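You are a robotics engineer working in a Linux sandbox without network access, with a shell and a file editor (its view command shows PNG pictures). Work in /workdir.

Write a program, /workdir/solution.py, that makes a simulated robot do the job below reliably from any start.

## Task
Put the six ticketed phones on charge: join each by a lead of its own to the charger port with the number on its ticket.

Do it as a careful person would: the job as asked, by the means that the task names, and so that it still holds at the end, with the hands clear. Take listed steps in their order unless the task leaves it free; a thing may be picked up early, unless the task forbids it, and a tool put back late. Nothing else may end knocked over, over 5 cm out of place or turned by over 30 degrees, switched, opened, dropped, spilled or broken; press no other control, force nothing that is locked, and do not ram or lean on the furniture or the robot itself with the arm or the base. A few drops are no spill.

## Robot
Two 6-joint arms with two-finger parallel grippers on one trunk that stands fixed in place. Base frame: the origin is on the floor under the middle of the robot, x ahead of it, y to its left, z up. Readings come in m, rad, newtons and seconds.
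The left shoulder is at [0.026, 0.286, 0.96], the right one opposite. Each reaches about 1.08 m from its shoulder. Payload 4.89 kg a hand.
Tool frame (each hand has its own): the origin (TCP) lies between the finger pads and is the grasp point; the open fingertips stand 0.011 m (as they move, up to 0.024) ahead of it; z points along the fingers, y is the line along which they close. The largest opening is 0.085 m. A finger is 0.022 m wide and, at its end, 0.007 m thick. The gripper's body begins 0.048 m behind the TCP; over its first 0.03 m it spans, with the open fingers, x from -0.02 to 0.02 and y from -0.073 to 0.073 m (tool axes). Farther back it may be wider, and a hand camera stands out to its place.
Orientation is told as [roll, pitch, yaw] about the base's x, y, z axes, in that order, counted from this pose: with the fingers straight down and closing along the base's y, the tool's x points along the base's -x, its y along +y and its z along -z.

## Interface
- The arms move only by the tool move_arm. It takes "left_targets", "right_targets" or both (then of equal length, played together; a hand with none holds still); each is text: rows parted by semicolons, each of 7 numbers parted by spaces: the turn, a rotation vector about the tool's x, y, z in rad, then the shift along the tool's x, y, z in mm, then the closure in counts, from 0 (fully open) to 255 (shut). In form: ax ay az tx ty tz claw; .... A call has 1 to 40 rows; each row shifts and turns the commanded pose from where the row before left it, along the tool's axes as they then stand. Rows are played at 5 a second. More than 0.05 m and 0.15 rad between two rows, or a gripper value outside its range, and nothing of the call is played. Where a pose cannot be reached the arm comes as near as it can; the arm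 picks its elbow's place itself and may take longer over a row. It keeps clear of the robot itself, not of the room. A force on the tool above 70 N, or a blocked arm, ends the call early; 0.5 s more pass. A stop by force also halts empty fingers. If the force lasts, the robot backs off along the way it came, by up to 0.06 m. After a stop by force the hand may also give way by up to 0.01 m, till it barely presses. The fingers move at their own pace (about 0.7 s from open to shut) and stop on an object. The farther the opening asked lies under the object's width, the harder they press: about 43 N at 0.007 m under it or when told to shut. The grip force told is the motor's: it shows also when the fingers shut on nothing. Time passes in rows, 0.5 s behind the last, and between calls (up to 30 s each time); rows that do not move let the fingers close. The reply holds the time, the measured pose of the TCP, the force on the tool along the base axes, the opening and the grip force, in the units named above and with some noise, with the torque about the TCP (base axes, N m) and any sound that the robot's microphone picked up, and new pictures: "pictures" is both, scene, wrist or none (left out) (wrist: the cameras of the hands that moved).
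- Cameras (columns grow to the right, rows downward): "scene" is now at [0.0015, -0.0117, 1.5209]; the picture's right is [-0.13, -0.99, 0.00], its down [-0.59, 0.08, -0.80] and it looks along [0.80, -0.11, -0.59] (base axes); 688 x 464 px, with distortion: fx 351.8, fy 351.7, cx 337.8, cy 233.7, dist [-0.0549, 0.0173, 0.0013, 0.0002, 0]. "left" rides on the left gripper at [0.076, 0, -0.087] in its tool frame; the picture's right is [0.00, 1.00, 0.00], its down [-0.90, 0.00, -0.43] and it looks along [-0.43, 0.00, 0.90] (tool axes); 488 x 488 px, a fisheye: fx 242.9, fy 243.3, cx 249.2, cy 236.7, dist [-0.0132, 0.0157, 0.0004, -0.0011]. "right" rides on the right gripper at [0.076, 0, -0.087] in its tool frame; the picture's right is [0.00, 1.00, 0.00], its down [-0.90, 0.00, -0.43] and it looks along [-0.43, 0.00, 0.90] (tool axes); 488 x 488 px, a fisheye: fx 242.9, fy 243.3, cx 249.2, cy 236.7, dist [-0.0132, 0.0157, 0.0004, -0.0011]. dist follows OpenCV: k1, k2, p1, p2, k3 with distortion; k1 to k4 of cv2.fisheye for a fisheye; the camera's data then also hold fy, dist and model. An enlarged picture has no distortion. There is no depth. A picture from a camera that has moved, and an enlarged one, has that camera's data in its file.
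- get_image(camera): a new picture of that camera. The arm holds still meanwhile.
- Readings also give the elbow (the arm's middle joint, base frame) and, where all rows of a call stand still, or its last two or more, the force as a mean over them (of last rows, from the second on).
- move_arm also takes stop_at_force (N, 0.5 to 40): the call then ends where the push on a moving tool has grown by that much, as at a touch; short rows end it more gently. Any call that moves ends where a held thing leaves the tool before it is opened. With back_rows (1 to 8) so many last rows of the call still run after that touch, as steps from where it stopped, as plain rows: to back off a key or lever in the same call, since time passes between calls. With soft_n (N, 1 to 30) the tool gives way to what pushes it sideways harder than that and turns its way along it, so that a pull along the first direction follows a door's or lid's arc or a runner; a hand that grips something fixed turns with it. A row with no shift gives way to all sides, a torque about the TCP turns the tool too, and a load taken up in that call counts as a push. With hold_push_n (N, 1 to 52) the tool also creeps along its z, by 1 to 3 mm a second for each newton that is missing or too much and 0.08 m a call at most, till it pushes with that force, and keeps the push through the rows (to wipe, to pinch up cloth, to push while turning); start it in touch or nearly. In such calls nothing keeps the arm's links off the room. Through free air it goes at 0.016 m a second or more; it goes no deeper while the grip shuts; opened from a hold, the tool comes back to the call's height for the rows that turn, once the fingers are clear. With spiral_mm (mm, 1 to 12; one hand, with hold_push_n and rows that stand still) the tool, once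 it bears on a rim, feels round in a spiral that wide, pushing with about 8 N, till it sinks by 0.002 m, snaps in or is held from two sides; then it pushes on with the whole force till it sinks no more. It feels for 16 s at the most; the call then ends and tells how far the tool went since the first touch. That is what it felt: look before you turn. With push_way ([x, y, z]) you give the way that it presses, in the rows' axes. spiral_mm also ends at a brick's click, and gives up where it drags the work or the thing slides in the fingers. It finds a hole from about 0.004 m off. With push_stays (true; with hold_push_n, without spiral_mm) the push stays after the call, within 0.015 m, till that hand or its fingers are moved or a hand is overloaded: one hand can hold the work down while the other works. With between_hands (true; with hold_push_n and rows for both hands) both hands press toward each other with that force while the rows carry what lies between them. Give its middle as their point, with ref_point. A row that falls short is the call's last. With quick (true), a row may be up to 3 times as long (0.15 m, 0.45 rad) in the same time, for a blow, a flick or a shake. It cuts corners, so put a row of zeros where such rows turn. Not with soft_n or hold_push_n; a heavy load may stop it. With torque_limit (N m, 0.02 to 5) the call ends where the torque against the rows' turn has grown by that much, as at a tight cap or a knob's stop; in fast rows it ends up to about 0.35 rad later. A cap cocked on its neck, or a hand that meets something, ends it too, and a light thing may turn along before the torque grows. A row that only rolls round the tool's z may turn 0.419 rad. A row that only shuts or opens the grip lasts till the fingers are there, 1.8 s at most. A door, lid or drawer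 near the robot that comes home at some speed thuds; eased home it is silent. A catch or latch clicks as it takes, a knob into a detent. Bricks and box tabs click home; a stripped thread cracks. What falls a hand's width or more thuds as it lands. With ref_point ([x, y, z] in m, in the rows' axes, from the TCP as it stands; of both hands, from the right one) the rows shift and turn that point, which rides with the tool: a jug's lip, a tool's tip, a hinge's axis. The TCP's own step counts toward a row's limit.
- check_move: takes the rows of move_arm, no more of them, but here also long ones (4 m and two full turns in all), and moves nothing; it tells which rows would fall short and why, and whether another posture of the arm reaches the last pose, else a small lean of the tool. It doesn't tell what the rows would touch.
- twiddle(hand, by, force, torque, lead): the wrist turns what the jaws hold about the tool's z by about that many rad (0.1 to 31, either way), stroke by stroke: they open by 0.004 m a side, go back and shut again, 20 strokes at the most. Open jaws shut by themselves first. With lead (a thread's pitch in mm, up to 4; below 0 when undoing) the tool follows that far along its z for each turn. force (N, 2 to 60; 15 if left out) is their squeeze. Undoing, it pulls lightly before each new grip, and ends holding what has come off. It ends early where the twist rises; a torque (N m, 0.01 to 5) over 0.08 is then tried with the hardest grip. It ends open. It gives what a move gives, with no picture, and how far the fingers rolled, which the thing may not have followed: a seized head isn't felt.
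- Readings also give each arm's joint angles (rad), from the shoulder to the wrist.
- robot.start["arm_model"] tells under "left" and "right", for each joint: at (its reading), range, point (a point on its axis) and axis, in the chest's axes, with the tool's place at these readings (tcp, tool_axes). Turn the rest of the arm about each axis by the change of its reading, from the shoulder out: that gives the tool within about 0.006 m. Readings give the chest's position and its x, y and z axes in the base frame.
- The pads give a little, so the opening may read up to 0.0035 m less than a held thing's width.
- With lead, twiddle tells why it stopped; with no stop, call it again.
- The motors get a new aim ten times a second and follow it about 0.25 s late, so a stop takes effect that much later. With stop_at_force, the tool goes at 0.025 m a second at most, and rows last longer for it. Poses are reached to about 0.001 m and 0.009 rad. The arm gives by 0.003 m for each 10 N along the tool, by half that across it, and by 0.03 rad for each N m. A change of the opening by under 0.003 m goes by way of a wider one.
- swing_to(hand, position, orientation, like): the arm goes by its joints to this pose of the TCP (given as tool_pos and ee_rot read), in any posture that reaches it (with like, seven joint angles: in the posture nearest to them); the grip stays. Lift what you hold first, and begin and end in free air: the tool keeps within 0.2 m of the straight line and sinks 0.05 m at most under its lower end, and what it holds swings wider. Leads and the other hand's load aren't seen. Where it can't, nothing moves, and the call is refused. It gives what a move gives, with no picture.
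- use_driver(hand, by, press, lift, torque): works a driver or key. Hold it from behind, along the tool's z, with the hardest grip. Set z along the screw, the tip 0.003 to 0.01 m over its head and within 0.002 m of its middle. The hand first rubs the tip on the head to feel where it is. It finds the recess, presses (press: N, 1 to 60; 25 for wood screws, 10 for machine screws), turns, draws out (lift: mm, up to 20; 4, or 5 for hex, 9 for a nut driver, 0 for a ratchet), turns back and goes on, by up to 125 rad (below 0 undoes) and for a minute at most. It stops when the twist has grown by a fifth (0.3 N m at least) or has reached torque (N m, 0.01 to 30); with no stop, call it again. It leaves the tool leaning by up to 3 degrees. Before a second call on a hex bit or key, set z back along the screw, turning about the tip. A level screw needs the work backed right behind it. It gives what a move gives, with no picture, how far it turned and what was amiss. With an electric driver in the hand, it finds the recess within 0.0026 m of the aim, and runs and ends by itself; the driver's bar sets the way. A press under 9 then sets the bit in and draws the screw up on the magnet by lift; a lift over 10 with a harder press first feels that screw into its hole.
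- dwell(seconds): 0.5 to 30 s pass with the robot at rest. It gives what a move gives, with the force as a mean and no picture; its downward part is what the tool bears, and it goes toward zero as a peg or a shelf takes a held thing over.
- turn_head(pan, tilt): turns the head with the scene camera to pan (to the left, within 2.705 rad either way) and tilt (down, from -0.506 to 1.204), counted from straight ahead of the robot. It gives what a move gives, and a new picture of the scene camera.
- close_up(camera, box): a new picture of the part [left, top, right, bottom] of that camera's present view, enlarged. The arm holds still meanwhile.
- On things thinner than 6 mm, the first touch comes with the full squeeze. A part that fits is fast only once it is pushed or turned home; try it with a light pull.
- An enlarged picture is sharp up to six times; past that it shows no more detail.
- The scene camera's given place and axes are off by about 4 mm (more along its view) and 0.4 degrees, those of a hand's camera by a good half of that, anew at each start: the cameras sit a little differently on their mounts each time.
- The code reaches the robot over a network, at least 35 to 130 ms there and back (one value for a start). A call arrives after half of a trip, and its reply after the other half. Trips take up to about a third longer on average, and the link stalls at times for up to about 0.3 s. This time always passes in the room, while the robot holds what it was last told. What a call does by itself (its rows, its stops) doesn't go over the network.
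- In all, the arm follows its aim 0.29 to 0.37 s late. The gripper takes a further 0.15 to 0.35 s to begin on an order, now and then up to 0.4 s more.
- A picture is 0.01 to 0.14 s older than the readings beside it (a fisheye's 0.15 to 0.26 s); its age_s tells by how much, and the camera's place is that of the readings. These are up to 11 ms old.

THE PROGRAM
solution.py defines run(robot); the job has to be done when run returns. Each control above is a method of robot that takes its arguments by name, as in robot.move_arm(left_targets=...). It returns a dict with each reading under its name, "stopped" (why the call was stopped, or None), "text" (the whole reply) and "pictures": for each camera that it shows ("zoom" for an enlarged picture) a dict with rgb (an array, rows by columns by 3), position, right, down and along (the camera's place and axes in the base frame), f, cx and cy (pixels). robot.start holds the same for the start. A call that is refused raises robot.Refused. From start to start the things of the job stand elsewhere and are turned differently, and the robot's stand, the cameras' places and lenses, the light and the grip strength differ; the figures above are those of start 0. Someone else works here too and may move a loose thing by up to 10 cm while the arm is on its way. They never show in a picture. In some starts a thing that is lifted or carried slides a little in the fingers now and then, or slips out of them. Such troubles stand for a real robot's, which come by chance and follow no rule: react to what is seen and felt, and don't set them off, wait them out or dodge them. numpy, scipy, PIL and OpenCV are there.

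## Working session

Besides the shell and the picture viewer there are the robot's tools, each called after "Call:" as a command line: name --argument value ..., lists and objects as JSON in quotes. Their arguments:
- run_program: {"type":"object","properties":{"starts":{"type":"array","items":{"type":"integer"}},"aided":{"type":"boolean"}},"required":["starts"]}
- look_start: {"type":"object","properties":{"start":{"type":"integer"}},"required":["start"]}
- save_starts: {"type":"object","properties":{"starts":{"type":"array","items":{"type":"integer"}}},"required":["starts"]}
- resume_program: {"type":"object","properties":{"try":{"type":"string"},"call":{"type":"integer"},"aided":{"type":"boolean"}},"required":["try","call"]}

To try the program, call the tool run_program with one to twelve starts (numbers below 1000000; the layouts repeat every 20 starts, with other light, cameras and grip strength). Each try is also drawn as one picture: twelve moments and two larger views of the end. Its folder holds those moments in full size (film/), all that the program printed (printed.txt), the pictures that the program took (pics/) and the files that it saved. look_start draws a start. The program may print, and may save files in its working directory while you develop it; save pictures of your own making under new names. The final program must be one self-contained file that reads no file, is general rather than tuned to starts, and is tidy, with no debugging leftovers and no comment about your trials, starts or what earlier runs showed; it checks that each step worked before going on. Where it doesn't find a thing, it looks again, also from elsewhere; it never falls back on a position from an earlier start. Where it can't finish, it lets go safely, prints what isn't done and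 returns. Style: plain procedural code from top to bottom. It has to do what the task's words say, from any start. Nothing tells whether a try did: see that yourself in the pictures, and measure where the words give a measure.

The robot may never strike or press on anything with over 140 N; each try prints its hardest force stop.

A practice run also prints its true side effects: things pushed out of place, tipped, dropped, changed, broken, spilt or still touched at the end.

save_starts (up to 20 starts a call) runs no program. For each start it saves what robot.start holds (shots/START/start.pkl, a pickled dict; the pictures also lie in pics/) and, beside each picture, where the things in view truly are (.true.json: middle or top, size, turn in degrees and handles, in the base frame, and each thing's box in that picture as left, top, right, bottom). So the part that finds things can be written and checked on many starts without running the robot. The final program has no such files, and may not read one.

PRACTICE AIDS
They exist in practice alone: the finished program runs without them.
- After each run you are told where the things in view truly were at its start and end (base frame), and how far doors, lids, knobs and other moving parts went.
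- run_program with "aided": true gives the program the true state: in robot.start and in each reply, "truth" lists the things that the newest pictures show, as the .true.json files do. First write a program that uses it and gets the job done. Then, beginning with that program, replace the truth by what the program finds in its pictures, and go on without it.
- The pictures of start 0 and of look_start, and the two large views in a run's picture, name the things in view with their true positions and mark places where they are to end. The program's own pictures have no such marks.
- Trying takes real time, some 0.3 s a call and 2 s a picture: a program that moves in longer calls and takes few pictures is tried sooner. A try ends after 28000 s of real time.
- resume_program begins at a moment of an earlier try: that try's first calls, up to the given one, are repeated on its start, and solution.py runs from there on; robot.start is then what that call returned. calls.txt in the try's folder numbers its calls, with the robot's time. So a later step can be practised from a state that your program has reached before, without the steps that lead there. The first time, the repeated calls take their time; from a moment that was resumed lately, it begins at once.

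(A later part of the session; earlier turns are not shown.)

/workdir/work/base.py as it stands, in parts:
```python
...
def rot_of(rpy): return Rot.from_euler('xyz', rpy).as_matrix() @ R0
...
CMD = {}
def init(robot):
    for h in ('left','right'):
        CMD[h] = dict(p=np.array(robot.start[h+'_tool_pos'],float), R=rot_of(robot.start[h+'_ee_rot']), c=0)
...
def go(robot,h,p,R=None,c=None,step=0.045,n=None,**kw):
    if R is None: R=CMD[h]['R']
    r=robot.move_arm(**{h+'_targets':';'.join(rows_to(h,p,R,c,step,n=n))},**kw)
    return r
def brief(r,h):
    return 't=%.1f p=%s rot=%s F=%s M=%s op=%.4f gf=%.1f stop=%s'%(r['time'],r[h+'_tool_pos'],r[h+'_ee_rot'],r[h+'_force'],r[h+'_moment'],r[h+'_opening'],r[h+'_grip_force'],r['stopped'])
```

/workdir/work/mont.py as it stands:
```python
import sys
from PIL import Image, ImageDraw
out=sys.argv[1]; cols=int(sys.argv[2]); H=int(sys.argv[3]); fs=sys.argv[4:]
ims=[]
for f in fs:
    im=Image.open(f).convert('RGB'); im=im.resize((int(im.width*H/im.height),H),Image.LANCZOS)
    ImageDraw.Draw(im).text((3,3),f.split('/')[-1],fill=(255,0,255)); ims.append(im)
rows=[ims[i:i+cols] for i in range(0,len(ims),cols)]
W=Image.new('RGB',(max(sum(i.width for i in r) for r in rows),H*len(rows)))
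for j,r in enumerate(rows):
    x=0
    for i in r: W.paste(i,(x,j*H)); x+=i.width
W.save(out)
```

View /workdir/work/m.png

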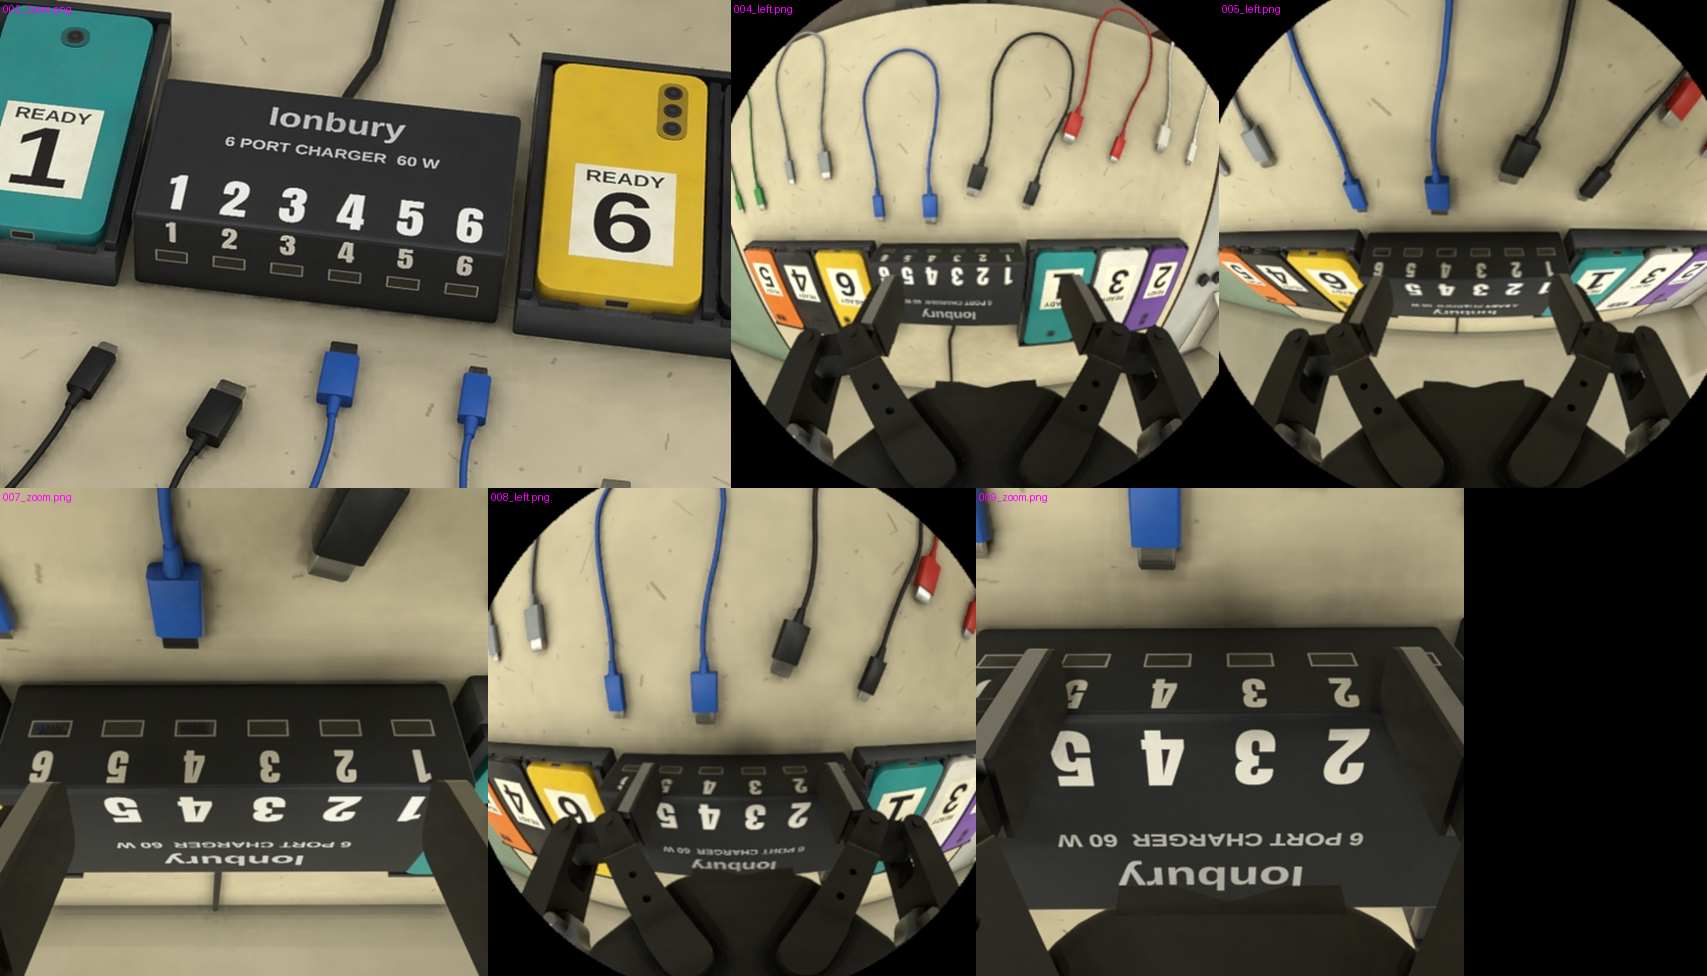

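```bash
cd /workdir; cat >> work/base.py <<'EOF'
def proj(pic,P):
    P=np.atleast_2d(P)-pic['position']
    x,y,z=P@pic['right'],P@pic['down'],P@pic['along']
    fy=pic.get('fy',pic['f']); m=pic.get('model')
    if m=='fisheye':
        r=np.hypot(x,y)+1e-12; th=np.arctan2(r,z); k=pic['dist']
        d=th*(1+k[0]*th**2+k[1]*th**4+k[2]*th**6+k[3]*th**8); a,b=x/r*d,y/r*d
    else:
        a,b=x/z,y/z
        if m:
            k1,k2,p1,p2,k3=pic['dist']; r2=a*a+b*b; s=1+k1*r2+k2*r2**2+k3*r2**3
            a,b=a*s+2*p1*a*b+p2*(r2+2*a*a), b*s+p1*(r2+2*b*b)+2*p2*a*b
    return np.c_[pic['f']*a+pic['cx'],fy*b+pic['cy']]
def zoom_at(robot,h,pic,P,half):
    u,v=proj(pic,P)[0]
    return robot.close_up(camera=h,box=[int(u-half),int(v-half),int(u+half),int(v+half)])
EOF
cat work/base.py > solution.py; cat >> solution.py <<'EOF'
def run(robot):
    init(robot)
    r=go(robot,'right',[0.5,-0.35,1.05])
    h='left'
    r=go(robot,h,[0.60,0.07,0.90])
    for p,pitch,tg,half in [([0.63,0.07,0.79],-0.7,[0.66,0.065,0.76],110),([0.66,0.07,0.83],0,[0.66,0.065,0.76],110),([0.63,0.07,0.90],0,[0.66,0.065,0.76],70),
                       ([0.63,0.19,0.80],-0.7,[0.66,0.19,0.765],70),([0.66,0.19,0.83],0,[0.66,0.19,0.765],70),([0.66,0.27,0.83],0,[0.66,0.27,0.765],70),([0.66,0.35,0.83],0,[0.66,0.35,0.765],70),
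                       ([0.66,-0.06,0.83],0,[0.66,-0.06,0.765],70),([0.66,-0.14,0.83],0,[0.66,-0.14,0.765],70),([0.66,-0.22,0.83],0,[0.66,-0.22,0.765],70),
                       ([0.69,0.049,0.80+0.03],0,[0.62,0.049,0.744],60),([0.69,-0.011,0.83],0,[0.617,-0.011,0.744],60)]:
        r=go(robot,h,p,rot_of([0,pitch,0])); 
        r=robot.get_image(camera=h); print(brief(r,h) if 'left_tool_pos' in r else r['text'])
        z=zoom_at(robot,h,r['pictures'][h],tg,half)
    print(z['text']); print(z.keys())
EOF
```

```text
(no output)
```

Call:
run_program --starts '[3]'

```text
start 3: the program ran to its end; ended at 26 s after 38 calls; force stops 0; side effects: none; picture: runs/003_start3/film.png
truly, at the start (base frame, m): white charging lead middle [0.431, 0.37, 0.742]; large white plug middle [0.525, 0.322, 0.744], turned -101.0 degrees; small white plug middle [0.535, 0.381, 0.743], turned -101.0 degrees; red charging lead middle [0.444, 0.257, 0.742]; large red plug middle [0.531, 0.197, 0.744], turned -108.0 degrees; small red plug middle [0.548, 0.255, 0.743], turned -108.0 degrees; black charging lead middle [0.501, 0.154, 0.742]; large black plug middle [0.59, 0.099, 0.744], turned -107.0 degrees; small black plug middle [0.606, 0.157, 0.743], turned -107.0 degrees; blue charging lead middle [0.518, 0.021, 0.742]; large blue plug middle [0.62, 0.049, 0.744], turned -91.0 degrees; small blue plug middle [0.617, -0.011, 0.743], turned -91.0 degrees; grey charging lead middle [0.462, -0.108, 0.742]; large grey plug middle [0.562, -0.075, 0.744], turned -88.0 degrees; small grey plug middle [0.562, -0.135, 0.743], turned -88.0 degrees; green charging lead middle [0.492, -0.245, 0.742]
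truly, at the end (base frame, m): white charging lead middle [0.431, 0.37, 0.742]; large white plug middle [0.525, 0.322, 0.744], turned -101.0 degrees; small white plug middle [0.535, 0.381, 0.743], turned -101.0 degrees; red charging lead middle [0.444, 0.257, 0.742]; large red plug middle [0.531, 0.197, 0.744], turned -108.0 degrees; small red plug middle [0.548, 0.255, 0.743], turned -108.0 degrees; black charging lead middle [0.501, 0.154, 0.742]; large black plug middle [0.59, 0.099, 0.744], turned -107.0 degrees; small black plug middle [0.606, 0.157, 0.743], turned -107.0 degrees; blue charging lead middle [0.518, 0.021, 0.742]; large blue plug middle [0.62, 0.049, 0.744], turned -91.0 degrees; small blue plug middle [0.617, -0.011, 0.743], turned -91.0 degrees; grey charging lead middle [0.462, -0.108, 0.742]; large grey plug middle [0.562, -0.075, 0.744], turned -88.0 degrees; small grey plug middle [0.562, -0.135, 0.743], turned -88.0 degrees; green charging lead middle [0.492, -0.245, 0.742]
taken
taken
taken
taken
taken
taken
taken
taken
taken
taken
taken
taken
3.12 times; it has an f, cx and cy of its own
dict_keys(['stopped', 'text', '3.12 times; it has an f, cx and cy of its own', 'pictures'])
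```

```bash
cd /workdir/runs/003_start3/pics; ls *zoom.png; python3 /workdir/work/mont.py /workdir/work/m.png 4 488 *zoom.png
```

```text
006_zoom.png
009_zoom.png
012_zoom.png
016_zoom.png
019_zoom.png
022_zoom.png
025_zoom.png
029_zoom.png
032_zoom.png
035_zoom.png
039_zoom.png
042_zoom.png
```

View /workdir/work/m.png

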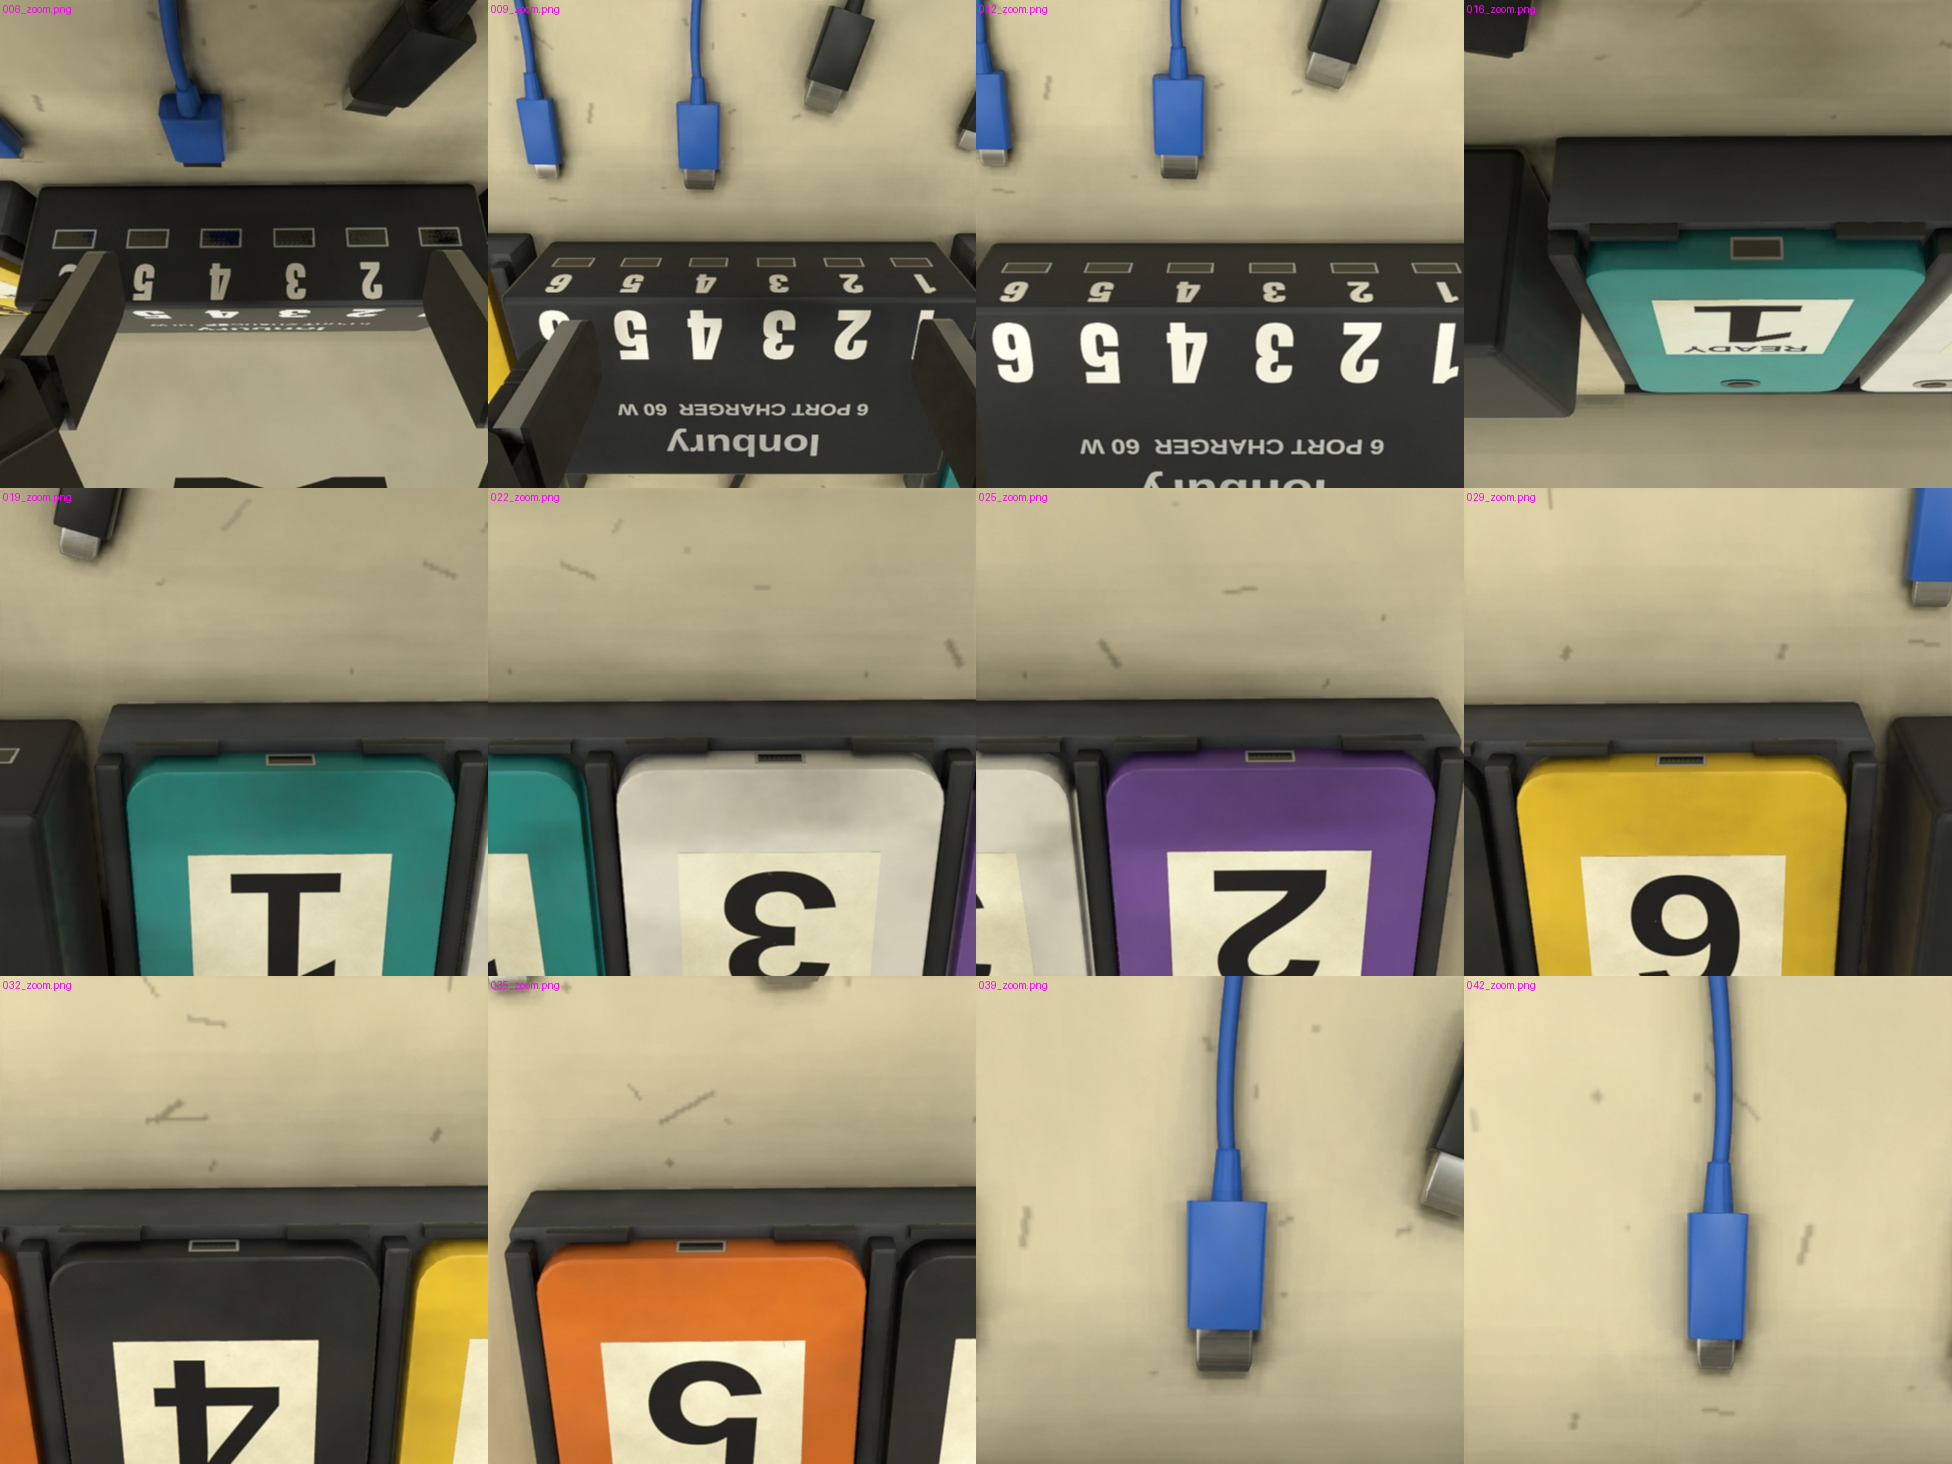

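```bash
cd /workdir; cat > work/geo.py <<'EOF'
import json, numpy as np, cv2
def load(path):
    p=json.load(open(path+'.json'))
    for k in ('position','right','down','along','dist'):
        if k in p: p[k]=np.array(p[k],float)
    p['rgb']=cv2.imread(path+'.png')[:,:,::-1].copy()
    return p
def ray(p,u,v):
    d=p['right']*(u-p['cx'])/p['f']+p['down']*(v-p['cy'])/p.get('fy',p['f'])+p['along']
    return d/np.linalg.norm(d)
def tri(obs):
    A=np.zeros((3,3));b=np.zeros(3)
    for p,u,v in obs:
        d=ray(p,u,v);M=np.eye(3)-np.outer(d,d);A+=M;b+=M@p['position']
    X=np.linalg.solve(A,b)
    return X,[round(1000*np.linalg.norm(np.cross(X-p['position'],ray(p,u,v))),2) for p,u,v in obs]
def onplane(p,u,v,axis,val):
    d=ray(p,u,v);return p['position']+d*(val-p['position'][axis])/d[axis]
EOF
cat > work/t1.py <<'EOF'
import sys; sys.path.insert(0,'work')
from geo import *
np.set_printoptions(precision=4,suppress=True)
D='runs/003_start3/pics/'
def rims(p,box,thr):
    g=p['rgb'].min(2).astype(np.float32)
    g=cv2.resize(g,None,fx=4,fy=4,interpolation=cv2.INTER_CUBIC)
    th=cv2.morphologyEx(g,cv2.MORPH_TOPHAT,np.ones((25,25)))
    m=(th>thr).astype(np.uint8); x0,y0,x1,y1=[4*b for b in box]
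    mm=np.zeros_like(m); mm[y0:y1,x0:x1]=m[y0:y1,x0:x1]
    n,l,st,c=cv2.connectedComponentsWithStats(mm)
    out=[]
    for i in range(1,n):
        if st[i,2]>100 and st[i,3]>20:
            h=cv2.convexHull(np.argwhere(l==i)[:,::-1].astype(np.int32)); M=cv2.moments(h)
            out.append(((M['m10']/M['m00']+.5)/4-.5,(M['m01']/M['m00']+.5)/4-.5,st[i,2]/4,st[i,3]/4))
    return sorted(out)
a,b,c=load(D+'006_zoom'),load(D+'009_zoom'),load(D+'012_zoom')
ra=rims(a,(40,220,480,251),25);rb=rims(b,(50,253,480,272),25);rc=rims(c,(10,258,488,277),25)
print(np.array(ra),np.array(rb),np.array(rc),sep='\n')
for i in range(min(len(ra),len(rb),len(rc))): print(tri([(a,*ra[i][:2]),(b,*rb[i][:2]),(c,*rc[i][:2])]))
d,e=load(D+'016_zoom'),load(D+'019_zoom')
print('phone port',tri([(d,293,248.5),(e,291,271.5)]))
print('ticket',tri([(d,188,300),(e,188,367)]),tri([(d,390,299),(e,392,365)]))
f,g=load(D+'039_zoom'),load(D+'042_zoom')
for nm,p,pts,z in [('A',f,[(212,226),(291,227),(212,353),(285,354)],0.748),('Am',f,[(221,354),(276,354),(222,393),(274,393)],0.7463),('Ab',f,[(240,174),(263,174),(236,225),(267,225)],0.744),('C',g,[(224,238),(284,238),(224,363),(280,364)],0.7465),('Cm',g,[(233,364),(271,364),(234,392),(270,392)],0.7445)]:
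    print(nm,[onplane(p,u,v,2,z) for u,v in pts])
for p in (a,b,c,d,e,f): print(p['position'],p['f'])
EOF
python3 work/t1.py
```

```text
[[ 74.1374 238.704   45.5     20.5   ]
 [147.376  238.1491  44.      20.25  ]
 [220.4371 237.7377  42.75    20.    ]
 [293.7323 237.2201  42.5     20.25  ]
 [366.528  236.8292  44.      20.25  ]
 [439.5458 236.2131  45.25    20.25  ]]
[[ 85.2292 261.8964  44.25     9.75  ]
 [152.712  261.7779  42.5      9.5   ]
 [220.183  261.8976  40.25     9.25  ]
 [287.875  261.8428  39.75     9.5   ]
 [355.2645 261.9007  42.       9.75  ]
 [422.8463 261.839   44.       9.75  ]]
[[ 50.3355 267.3944  51.75    10.75  ]
 [132.1436 267.3938  50.      10.75  ]
 [214.0269 267.3956  48.25    10.75  ]
 [295.9711 267.4575  47.5     11.    ]
 [377.8206 267.5315  49.25    11.    ]
 [459.6697 267.5278  51.      11.    ]]
(array([0.6666, 0.002 , 0.7626]), [np.float64(0.07), np.float64(0.17), np.float64(0.2)])
(array([0.6664, 0.0278, 0.7625]), [np.float64(0.07), np.float64(0.14), np.float64(0.16)])
(array([0.6663, 0.0537, 0.7625]), [np.float64(0.02), np.float64(0.09), np.float64(0.09)])
(array([0.6663, 0.0795, 0.7624]), [np.float64(0.01), np.float64(0.12), np.float64(0.11)])
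(array([0.6662, 0.1053, 0.7624]), [np.float64(0.07), np.float64(0.16), np.float64(0.2)])
(array([0.6662, 0.1311, 0.7622]), [np.float64(0.1), np.float64(0.2), np.float64(0.26)])
phone port (array([0.6664, 0.1998, 0.765 ]), [np.float64(0.01), np.float64(0.01)])
ticket (array([0.688 , 0.1771, 0.7696]), [np.float64(0.04), np.float64(0.04)]) (array([0.6877, 0.2225, 0.7695]), [np.float64(0.04), np.float64(0.04)])
A [array([0.6105, 0.0426, 0.748 ]), array([0.6107, 0.0579, 0.748 ]), array([0.634 , 0.0422, 0.748 ]), array([0.6343, 0.0573, 0.748 ])]
Am [array([0.6344, 0.044 , 0.7463]), array([0.6345, 0.0555, 0.7463]), array([0.6424, 0.0441, 0.7463]), array([0.6424, 0.0552, 0.7463])]
Ab [array([0.6014, 0.0481, 0.744 ]), array([0.6014, 0.0525, 0.744 ]), array([0.6103, 0.0473, 0.744 ]), array([0.6103, 0.0534, 0.744 ])]
C [array([ 0.6093, -0.0157,  0.7465]), array([ 0.6093, -0.0037,  0.7465]), array([ 0.6329, -0.0161,  0.7465]), array([ 0.6331, -0.0043,  0.7465])]
Cm [array([ 0.6333, -0.0143,  0.7445]), array([ 0.6334, -0.0061,  0.7445]), array([ 0.6391, -0.0142,  0.7445]), array([ 0.6392, -0.0063,  0.7445])]
[0.5163 0.07   0.8072] 439.7
[0.5847 0.07   0.9166] 457.0
[0.5538 0.072  0.9869] 793.5
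[0.5163 0.1913 0.8182] 783.4
[0.5847 0.1908 0.9164] 795.0
[0.613  0.048  0.9165] 778.7
```

```bash
cd /workdir
cat >> work/base.py <<'EOF'
def resync(r,h):
    CMD[h]['p']=np.array(r[h+'_tool_pos']); CMD[h]['R']=rot_of(r[h+'_ee_rot'])
def hold(robot,h,c=None,n=2,**kw):
    return go(robot,h,CMD[h]['p'],c=c,n=n,**kw)
EOF
cat work/base.py > solution.py; cat >> solution.py <<'EOF'
def run(robot):
    init(robot)
    r=go(robot,'right',[0.5,-0.35,1.05])
    h='left'
    r=go(robot,h,[0.50,0.085,0.85]); print(brief(r,h))
    r=go(robot,h,[0.45,0.09,0.80]); print(brief(r,h))
    for i in range(2): r=hold(robot,h); print(brief(r,h))
    for c in (140,160,170,180,190,200,210,220,230,255):
        r=hold(robot,h,c=c,n=1); print(c,brief(r,h))
    for c in (255,200,170,140):
        r=go(robot,h,[0.45,0.09,0.772],c=c,n=3)
        r=go(robot,h,[0.45,0.09,0.755],n=10,stop_at_force=3); print(c,brief(r,h)); resync(r,h)
        if c==255: print(r['text'])
        r=hold(robot,h,n=3); print('   ',brief(r,h), r.get('left_mean force'))
    r=go(robot,h,[0.45,0.09,0.80],c=170)
    r=go(robot,h,[0.618,0.049,0.80],rot_of([0,0,-0.017]),pictures='wrist'); print(brief(r,h))
    r=go(robot,h,[0.618,0.049,0.7655],n=5,pictures='wrist'); print(brief(r,h))
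    r=hold(robot,h,c=255,n=1); print(brief(r,h))
    r=go(robot,h,[0.618,0.049,0.784],n=4,pictures='both'); print(brief(r,h))
    z=zoom_at(robot,h,r['pictures'][h],[0.63,0.049,0.763],45)
    r=go(robot,h,[0.632,0.0537-0.001,0.784],rot_of([0,0,0]),n=4,pictures='wrist'); print(brief(r,h))
    z=zoom_at(robot,h,r['pictures'][h],[0.65,0.0537,0.763],45)
    for i in range(20):
        r=go(robot,h,CMD[h]['p']+[0.0015,0,0],n=2); print(np.round(CMD[h]['p'],4),brief(r,h), [l for l in r['text'].split('\n') if 'sound' in l or 'heard' in l])
        if abs(r['left_force'][0])>30: break
    print(r['text'])
    z=zoom_at(robot,h,robot.get_image(camera=h)['pictures'][h],[0.65,0.0537,0.763],45)
    r=hold(robot,h,c=190,n=1); print(brief(r,h))
    r=go(robot,h,CMD[h]['p']+[-0.006,0,0.06],n=4,pictures='both'); print(brief(r,h))
    z=zoom_at(robot,h,r['pictures'][h],[0.65,0.0537,0.763],60)
EOF
```

```text
(no output)
```

Call:
run_program --starts '[3]'

```text
start 3: the program ran to its end; ended at 72 s after 60 calls; force stops 0; side effects: none; picture: runs/004_start3/film.png
truly, at the start (base frame, m): white charging lead middle [0.431, 0.37, 0.742]; large white plug middle [0.525, 0.322, 0.744], turned -101.0 degrees; small white plug middle [0.535, 0.381, 0.743], turned -101.0 degrees; red charging lead middle [0.444, 0.257, 0.742]; large red plug middle [0.531, 0.197, 0.744], turned -108.0 degrees; small red plug middle [0.548, 0.255, 0.743], turned -108.0 degrees; black charging lead middle [0.501, 0.154, 0.742]; large black plug middle [0.59, 0.099, 0.744], turned -107.0 degrees; small black plug middle [0.606, 0.157, 0.743], turned -107.0 degrees; blue charging lead middle [0.518, 0.021, 0.742]; large blue plug middle [0.62, 0.049, 0.744], turned -91.0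 degrees; small blue plug middle [0.617, -0.011, 0.743], turned -91.0 degrees; grey charging lead middle [0.462, -0.108, 0.742]; large grey plug middle [0.562, -0.075, 0.744], turned -88.0 degrees; small grey plug middle [0.562, -0.135, 0.743], turned -88.0 degrees; green charging lead middle [0.492, -0.245, 0.742]
truly, at the end (base frame, m): white charging lead middle [0.431, 0.37, 0.742]; large white plug middle [0.525, 0.322, 0.744], turned -101.0 degrees; small white plug middle [0.535, 0.381, 0.743], turned -101.0 degrees; red charging lead middle [0.444, 0.257, 0.742]; large red plug middle [0.531, 0.197, 0.744], turned -108.0 degrees; small red plug middle [0.548, 0.255, 0.743], turned -108.0 degrees; black charging lead middle [0.501, 0.154, 0.742]; large black plug middle [0.59, 0.099, 0.744], turned -107.0 degrees; small black plug middle [0.606, 0.157, 0.743], turned -107.0 degrees; blue charging lead middle [0.537, 0.03, 0.746]; large blue plug middle [0.653, 0.052, 0.762], turned -90.0 degrees; small blue plug middle [0.617, -0.011, 0.743], turned -91.0 degrees; grey charging lead middle [0.462, -0.108, 0.742]; large grey plug middle [0.562, -0.075, 0.744], turned -88.0 degrees; small grey plug middle [0.562, -0.135, 0.743], turned -88.0 degrees; green charging lead middle [0.492, -0.245, 0.742]
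, 0.21, 0.03] op=0.0162 gf=23.7 stop=None []
[0.65   0.0527 0.784 ] t=60.0 p=[0.6489, 0.0524, 0.7836] rot=[0.002, 0.011, -0.002] F=[-8.1, 0.3, 0.8] M=[-0.02, 0.14, 0.0] op=0.0162 gf=23.5 stop=None []
[0.6515 0.0527 0.784 ] t=61.1 p=[0.6505, 0.0522, 0.7837] rot=[0.002, 0.011, -0.002] F=[-7.7, -0.2, 1.4] M=[0.02, 0.13, -0.04] op=0.0162 gf=24.1 stop=None ['heard: snap']
[0.653  0.0527 0.784 ] t=62.1 p=[0.6507, 0.0521, 0.7837] rot=[0.002, 0.012, -0.002] F=[-9.7, 1.1, 1.4] M=[0.02, 0.16, 0.07] op=0.0162 gf=23.7 stop=None []
[0.6545 0.0527 0.784 ] t=63.1 p=[0.6509, 0.0521, 0.7838] rot=[0.002, 0.017, -0.002] F=[-14.6, 0.2, 2.6] M=[-0.02, 0.25, -0.02] op=0.0162 gf=24.1 stop=None []
[0.656  0.0527 0.784 ] t=64.2 p=[0.651, 0.052, 0.7839] rot=[0.003, 0.021, -0.002] F=[-19.4, 2.0, 2.7] M=[0.07, 0.33, 0.05] op=0.0162 gf=23.3 stop=None []
[0.6575 0.0527 0.784 ] t=65.2 p=[0.6513, 0.0521, 0.7838] rot=[0.002, 0.025, -0.002] F=[-23.6, 3.2, 3.9] M=[0.05, 0.42, 0.07] op=0.0162 gf=23.8 stop=None []
[0.659  0.0527 0.784 ] t=66.2 p=[0.6526, 0.0522, 0.7837] rot=[0.002, 0.025, -0.002] F=[-23.6, 2.6, 2.2] M=[0.06, 0.46, 0.02] op=0.0162 gf=23.7 stop=None []
[0.6605 0.0527 0.784 ] t=67.3 p=[0.6537, 0.0519, 0.7835] rot=[0.001, 0.026, -0.002] F=[-25.6, 1.5, 2.6] M=[0.04, 0.51, 0.06] op=0.0162 gf=23.9 stop=None []
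[0.662  0.0527 0.784 ] t=68.3 p=[0.6539, 0.0519, 0.7834] rot=[0.001, 0.026, 0.0] F=[-29.7, 2.8, 2.2] M=[0.01, 0.39, 0.04] op=0.0162 gf=23.5 stop=None []
time: 68.3
left_tool_pos: [0.6539, 0.0519, 0.7834]
left_ee_rot: [0.001, 0.026, 0.0]
left_force: [-29.7, 2.8, 2.2]
left_moment: [0.01, 0.39, 0.04]
left_opening: 0.0162
left_grip_force: 23.5
left_joint angles: [0.358, 0.742, 0.0, 1.508, 2.224, 1.562, 0.358]
left_elbow: [0.3263, 0.311, 1.2758]
right_tool_pos: [0.4993, -0.35, 1.0506]
right_ee_rot: [0.0, -0.002, 0.0]
right_force: [0.7, -0.4, -0.1]
right_moment: [0.02, 0.02, 0.01]
right_opening: 0.0851
right_grip_force: 0.0
right_joint angles: [-0.148, -0.134, 0.0, 1.934, 1.799, 1.571, -0.148]
right_elbow: [0.0042, -0.406, 1.3779]
left joints allow a turn about the tool's z of: [3.316, -2.618]
chest position: [-0.0007, -0.0001, 0.9602]
chest axes: [[1.0, 0.0, 0.0007], [0.0, 1.0, 0.0], [-0.0007, 0.0, 1.0]]
head pan, tilt: [0.164, 0.923]
t=70.5 p=[0.6539, 0.0519, 0.7835] rot=[0.001, 0.026, 0.0] F=[0.3, 0.5, -0.1] M=[0.01, 0.02, 0.0] op=0.0220 gf=0.1 stop=None
t=71.9 p=[0.6573, 0.0529, 0.8444] rot=[-0.004, 0.0, 0.0] F=[-0.1, -0.7, 0.5] M=[-0.03, -0.01, 0.02] op=0.0220 gf=0.2 stop=None
```

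```bash
cd /workdir; d=$(ls -d runs/* | tail -1); grep -v -E "joint|elbow|chest|right_|head" $d/printed.txt | cut -c1-220; ls $d/pics/*.png
```

```text
t=3.7 p=[0.4986, 0.0853, 0.8491] rot=[0.003, 0.0, 0.0] F=[-0.7, 0.7, 0.0] M=[0.01, -0.07, 0.01] op=0.0851 gf=0.1 stop=None
t=4.7 p=[0.4491, 0.0906, 0.7994] rot=[0.0, -0.002, 0.0] F=[-0.1, -0.6, 1.3] M=[-0.03, -0.02, -0.02] op=0.0851 gf=0.0 stop=None
t=5.8 p=[0.4494, 0.0907, 0.7998] rot=[0.0, 0.0, 0.0] F=[0.1, -0.7, 0.6] M=[0.01, -0.01, -0.01] op=0.0851 gf=0.0 stop=None
t=6.8 p=[0.4493, 0.0906, 0.7998] rot=[0.0, 0.0, 0.0] F=[0.6, -0.3, 0.9] M=[0.0, 0.02, -0.01] op=0.0851 gf=0.0 stop=None
140 t=8.2 p=[0.4494, 0.0906, 0.7998] rot=[0.0, 0.0, 0.0] F=[-0.6, 0.1, 0.1] M=[0.03, 0.0, -0.02] op=0.0384 gf=0.0 stop=None
160 t=9.5 p=[0.4494, 0.0906, 0.7998] rot=[0.0, 0.0, 0.0] F=[-0.7, 0.7, 0.6] M=[0.06, 0.02, -0.02] op=0.0317 gf=0.1 stop=None
170 t=11.0 p=[0.4493, 0.0906, 0.7998] rot=[0.0, 0.0, 0.0] F=[0.1, 0.4, 0.0] M=[0.0, 0.01, -0.01] op=0.0284 gf=0.1 stop=None
180 t=12.4 p=[0.4494, 0.0906, 0.7998] rot=[0.0, 0.0, 0.0] F=[-0.5, -0.4, -0.2] M=[0.02, -0.01, -0.02] op=0.0256 gf=0.1 stop=None
190 t=13.8 p=[0.4494, 0.0906, 0.7998] rot=[0.0, 0.0, 0.0] F=[0.1, -0.7, 0.5] M=[-0.01, -0.02, -0.01] op=0.0218 gf=0.0 stop=None
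200 t=15.2 p=[0.4494, 0.0906, 0.7998] rot=[0.0, 0.0, 0.0] F=[-0.4, -0.2, -0.2] M=[-0.01, -0.04, 0.01] op=0.0180 gf=0.0 stop=None
210 t=16.6 p=[0.4494, 0.0906, 0.7998] rot=[0.0, 0.0, 0.0] F=[-0.5, -0.3, -0.6] M=[0.0, -0.02, 0.0] op=0.0152 gf=0.0 stop=None
220 t=18.1 p=[0.4494, 0.0906, 0.7998] rot=[0.0, 0.0, 0.0] F=[0.3, -0.5, 0.3] M=[-0.03, -0.01, -0.01] op=0.0118 gf=0.1 stop=None
230 t=19.5 p=[0.4494, 0.0906, 0.7998] rot=[0.0, 0.0, 0.0] F=[0.2, 0.3, 0.0] M=[0.01, 0.01, 0.02] op=0.0081 gf=0.0 stop=None
255 t=20.7 p=[0.4494, 0.0906, 0.7998] rot=[0.0, 0.0, 0.0] F=[0.5, 0.4, 0.9] M=[0.03, 0.05, 0.05] op=0.0002 gf=18.3 stop=None
255 t=23.9 p=[0.4497, 0.0904, 0.7638] rot=[0.0, 0.0, 0.0] F=[-0.5, -0.2, -0.3] M=[0.02, -0.03, -0.02] op=0.0002 gf=18.7 stop=stopped in row 7 (left hand): the force on the tool changed by as much as was asked; the comman
time: 23.9
left_tool_pos: [0.4497, 0.0904, 0.7638]
left_ee_rot: [0.0, 0.0, 0.0]
left_force: [-0.5, -0.2, -0.3]
left_moment: [0.02, -0.03, -0.02]
left_opening: 0.0002
left_grip_force: 18.7
stopped in row 7 (left hand): the force on the tool changed by as much as was asked; the commanded pose now lies on the row's line, as far along as the tool got
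    t=25.2 p=[0.4497, 0.0905, 0.7638] rot=[0.0, 0.0, 0.0] F=[0.5, 0.8, 0.0] M=[-0.03, -0.03, 0.01] op=0.0002 gf=17.5 stop=None [-0.07, 0.15, 0.34]
200 t=28.4 p=[0.4506, 0.0895, 0.7642] rot=[0.0, 0.0, 0.0] F=[0.5, -0.4, -0.3] M=[0.01, -0.01, -0.03] op=0.0179 gf=0.0 stop=stopped in row 7 (left hand): the force on the tool changed by as much as was asked; the commande
    t=29.6 p=[0.4506, 0.0895, 0.7642] rot=[0.0, 0.0, 0.0] F=[0.1, 0.2, -0.8] M=[-0.01, 0.03, 0.02] op=0.0179 gf=0.1 stop=None [-0.19, -0.19, 0.15]
170 t=32.8 p=[0.4496, 0.0896, 0.7638] rot=[0.0, 0.0, 0.0] F=[0.3, -0.9, -1.0] M=[-0.02, -0.01, 0.01] op=0.0278 gf=0.2 stop=stopped in row 7 (left hand): the force on the tool changed by as much as was asked; the commande
    t=34.0 p=[0.4496, 0.0896, 0.7638] rot=[0.0, 0.0, 0.0] F=[0.3, -0.6, -0.2] M=[-0.01, -0.01, -0.02] op=0.0278 gf=0.0 stop=None [-0.07, 0.1, -0.13]
140 t=37.3 p=[0.4501, 0.0906, 0.7625] rot=[0.0, 0.0, 0.0] F=[-0.3, 0.5, 1.1] M=[0.04, 0.0, 0.01] op=0.0385 gf=0.1 stop=stopped in row 7 (left hand): the force on the tool changed by as much as was asked; the commanded po
    t=38.5 p=[0.4502, 0.0906, 0.7625] rot=[0.0, 0.0, 0.0] F=[0.3, 0.2, 0.0] M=[0.03, -0.01, -0.03] op=0.0385 gf=0.0 stop=None [0.22, -0.18, 0.01]
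t=41.6 p=[0.618, 0.0506, 0.8008] rot=[0.001, 0.003, -0.018] F=[-0.7, -0.9, 0.7] M=[0.02, -0.01, -0.02] op=0.0281 gf=0.1 stop=None
t=43.2 p=[0.6174, 0.0489, 0.7658] rot=[0.002, 0.003, -0.019] F=[-0.7, -0.3, 0.6] M=[-0.02, 0.04, -0.03] op=0.0281 gf=0.2 stop=None
t=44.5 p=[0.6174, 0.0489, 0.7657] rot=[0.002, 0.003, -0.019] F=[0.0, -0.7, 0.0] M=[0.02, 0.02, 0.01] op=0.0162 gf=23.4 stop=None
t=45.9 p=[0.6172, 0.049, 0.7841] rot=[0.002, 0.003, -0.019] F=[-0.8, 0.1, -0.4] M=[0.02, -0.01, 0.0] op=0.0162 gf=23.6 stop=None
t=47.6 p=[0.6311, 0.0528, 0.7843] rot=[0.002, 0.005, -0.002] F=[-0.3, 0.3, -0.4] M=[-0.01, -0.06, -0.01] op=0.0162 gf=23.1 stop=None
[0.6335 0.0527 0.784 ] t=48.7 p=[0.6336, 0.0523, 0.7844] rot=[0.002, 0.003, -0.002] F=[1.1, 0.0, -0.2] M=[0.02, 0.02, -0.03] op=0.0162 gf=24.1 stop=None []
[0.635  0.0527 0.784 ] t=49.7 p=[0.6348, 0.0522, 0.7843] rot=[0.002, 0.003, -0.002] F=[-0.2, -0.5, 0.5] M=[0.03, 0.01, -0.01] op=0.0162 gf=24.4 stop=None []
[0.6365 0.0527 0.784 ] t=50.7 p=[0.6368, 0.0526, 0.7844] rot=[0.002, 0.005, -0.002] F=[-0.5, -0.3, 0.1] M=[0.02, -0.02, 0.01] op=0.0162 gf=24.1 stop=None []
[0.638  0.0527 0.784 ] t=51.8 p=[0.6378, 0.053, 0.7843] rot=[0.002, 0.005, -0.002] F=[0.7, 0.7, -0.6] M=[0.0, -0.01, 0.0] op=0.0162 gf=23.3 stop=None []
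[0.6395 0.0527 0.784 ] t=52.8 p=[0.6397, 0.0534, 0.7843] rot=[0.002, 0.005, -0.002] F=[0.1, 0.2, -0.3] M=[0.01, 0.03, 0.01] op=0.0162 gf=23.6 stop=None []
[0.641  0.0527 0.784 ] t=53.9 p=[0.6412, 0.0531, 0.7844] rot=[0.002, 0.005, -0.002] F=[-0.3, -0.8, 0.2] M=[0.01, 0.03, -0.02] op=0.0162 gf=23.8 stop=None []
[0.6425 0.0527 0.784 ] t=54.9 p=[0.6429, 0.0523, 0.7838] rot=[0.002, 0.007, -0.002] F=[-2.4, 0.1, -0.7] M=[0.01, 0.08, 0.0] op=0.0162 gf=24.1 stop=None []
[0.644  0.0527 0.784 ] t=55.9 p=[0.6441, 0.0525, 0.7837] rot=[0.002, 0.007, -0.002] F=[-4.6, 0.2, 0.5] M=[0.0, 0.11, 0.01] op=0.0162 gf=23.8 stop=None []
[0.6455 0.0527 0.784 ] t=57.0 p=[0.6449, 0.0523, 0.7837] rot=[0.002, 0.009, -0.002] F=[-5.3, -1.2, -0.1] M=[-0.03, 0.12, 0.0] op=0.0162 gf=24.4 stop=None []
[0.647  0.0527 0.784 ] t=58.0 p=[0.6456, 0.0521, 0.7838] rot=[0.002, 0.011, -0.002] F=[-8.5, -0.2, 1.0] M=[-0.02, 0.13, 0.0] op=0.0162 gf=23.5 stop=None []
[0.6485 0.0527 0.784 ] t=59.0 p=[0.6468, 0.0522, 0.784] rot=[0.002, 0.012, -0.002] F=[-11.2, -0.3, 0.9] M=[0.0, 0.21, 0.03] op=0.0162 gf=23.7 stop=None []
[0.65   0.0527 0.784 ] t=60.0 p=[0.6489, 0.0524, 0.7836] rot=[0.002, 0.011, -0.002] F=[-8.1, 0.3, 0.8] M=[-0.02, 0.14, 0.0] op=0.0162 gf=23.5 stop=None []
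[0.6515 0.0527 0.784 ] t=61.1 p=[0.6505, 0.0522, 0.7837] rot=[0.002, 0.011, -0.002] F=[-7.7, -0.2, 1.4] M=[0.02, 0.13, -0.04] op=0.0162 gf=24.1 stop=None ['heard: snap']
[0.653  0.0527 0.784 ] t=62.1 p=[0.6507, 0.0521, 0.7837] rot=[0.002, 0.012, -0.002] F=[-9.7, 1.1, 1.4] M=[0.02, 0.16, 0.07] op=0.0162 gf=23.7 stop=None []
[0.6545 0.0527 0.784 ] t=63.1 p=[0.6509, 0.0521, 0.7838] rot=[0.002, 0.017, -0.002] F=[-14.6, 0.2, 2.6] M=[-0.02, 0.25, -0.02] op=0.0162 gf=24.1 stop=None []
[0.656  0.0527 0.784 ] t=64.2 p=[0.651, 0.052, 0.7839] rot=[0.003, 0.021, -0.002] F=[-19.4, 2.0, 2.7] M=[0.07, 0.33, 0.05] op=0.0162 gf=23.3 stop=None []
[0.6575 0.0527 0.784 ] t=65.2 p=[0.6513, 0.0521, 0.7838] rot=[0.002, 0.025, -0.002] F=[-23.6, 3.2, 3.9] M=[0.05, 0.42, 0.07] op=0.0162 gf=23.8 stop=None []
[0.659  0.0527 0.784 ] t=66.2 p=[0.6526, 0.0522, 0.7837] rot=[0.002, 0.025, -0.002] F=[-23.6, 2.6, 2.2] M=[0.06, 0.46, 0.02] op=0.0162 gf=23.7 stop=None []
[0.6605 0.0527 0.784 ] t=67.3 p=[0.6537, 0.0519, 0.7835] rot=[0.001, 0.026, -0.002] F=[-25.6, 1.5, 2.6] M=[0.04, 0.51, 0.06] op=0.0162 gf=23.9 stop=None []
[0.662  0.0527 0.784 ] t=68.3 p=[0.6539, 0.0519, 0.7834] rot=[0.001, 0.026, 0.0] F=[-29.7, 2.8, 2.2] M=[0.01, 0.39, 0.04] op=0.0162 gf=23.5 stop=None []
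time: 68.3
left_tool_pos: [0.6539, 0.0519, 0.7834]
left_ee_rot: [0.001, 0.026, 0.0]
left_force: [-29.7, 2.8, 2.2]
left_moment: [0.01, 0.39, 0.04]
left_opening: 0.0162
left_grip_force: 23.5
t=70.5 p=[0.6539, 0.0519, 0.7835] rot=[0.001, 0.026, 0.0] F=[0.3, 0.5, -0.1] M=[0.01, 0.02, 0.0] op=0.0220 gf=0.1 stop=None
t=71.9 p=[0.6573, 0.0529, 0.8444] rot=[-0.004, 0.0, 0.0] F=[-0.1, -0.7, 0.5] M=[-0.03, -0.01, 0.02] op=0.0220 gf=0.2 stop=None
runs/004_start3/pics/000_left.png
runs/004_start3/pics/000_right.png
runs/004_start3/pics/000_scene.png
runs/004_start3/pics/036_left.png
runs/004_start3/pics/037_left.png
runs/004_start3/pics/039_left.png
runs/004_start3/pics/039_scene.png
runs/004_start3/pics/040_zoom.png
runs/004_start3/pics/041_left.png
runs/004_start3/pics/042_zoom.png
runs/004_start3/pics/067_left.png
runs/004_start3/pics/068_zoom.png
runs/004_start3/pics/070_left.png
runs/004_start3/pics/070_scene.png
runs/004_start3/pics/071_zoom.png
```

```bash
cd /workdir/runs/004_start3/pics; python3 /workdir/work/mont.py /workdir/work/m.png 3 488 037_left.png 040_zoom.png 042_zoom.png 068_zoom.png 070_left.png 071_zoom.png; grep -m1 -A0 "stopped in" ../printed.txt; cat ../calls.txt | tail -3
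```

```text
255 t=23.9 p=[0.4497, 0.0904, 0.7638] rot=[0.0, 0.0, 0.0] F=[-0.5, -0.2, -0.3] M=[0.02, -0.03, -0.02] op=0.0002 gf=18.7 stop=stopped in row 7 (left hand): the force on the tool changed by as much as was asked; the commanded pose now lies on the row's line, as far along as the tool got
58 70.5 s move_arm
59 71.9 s move_arm
60 72.0 s close_up
```

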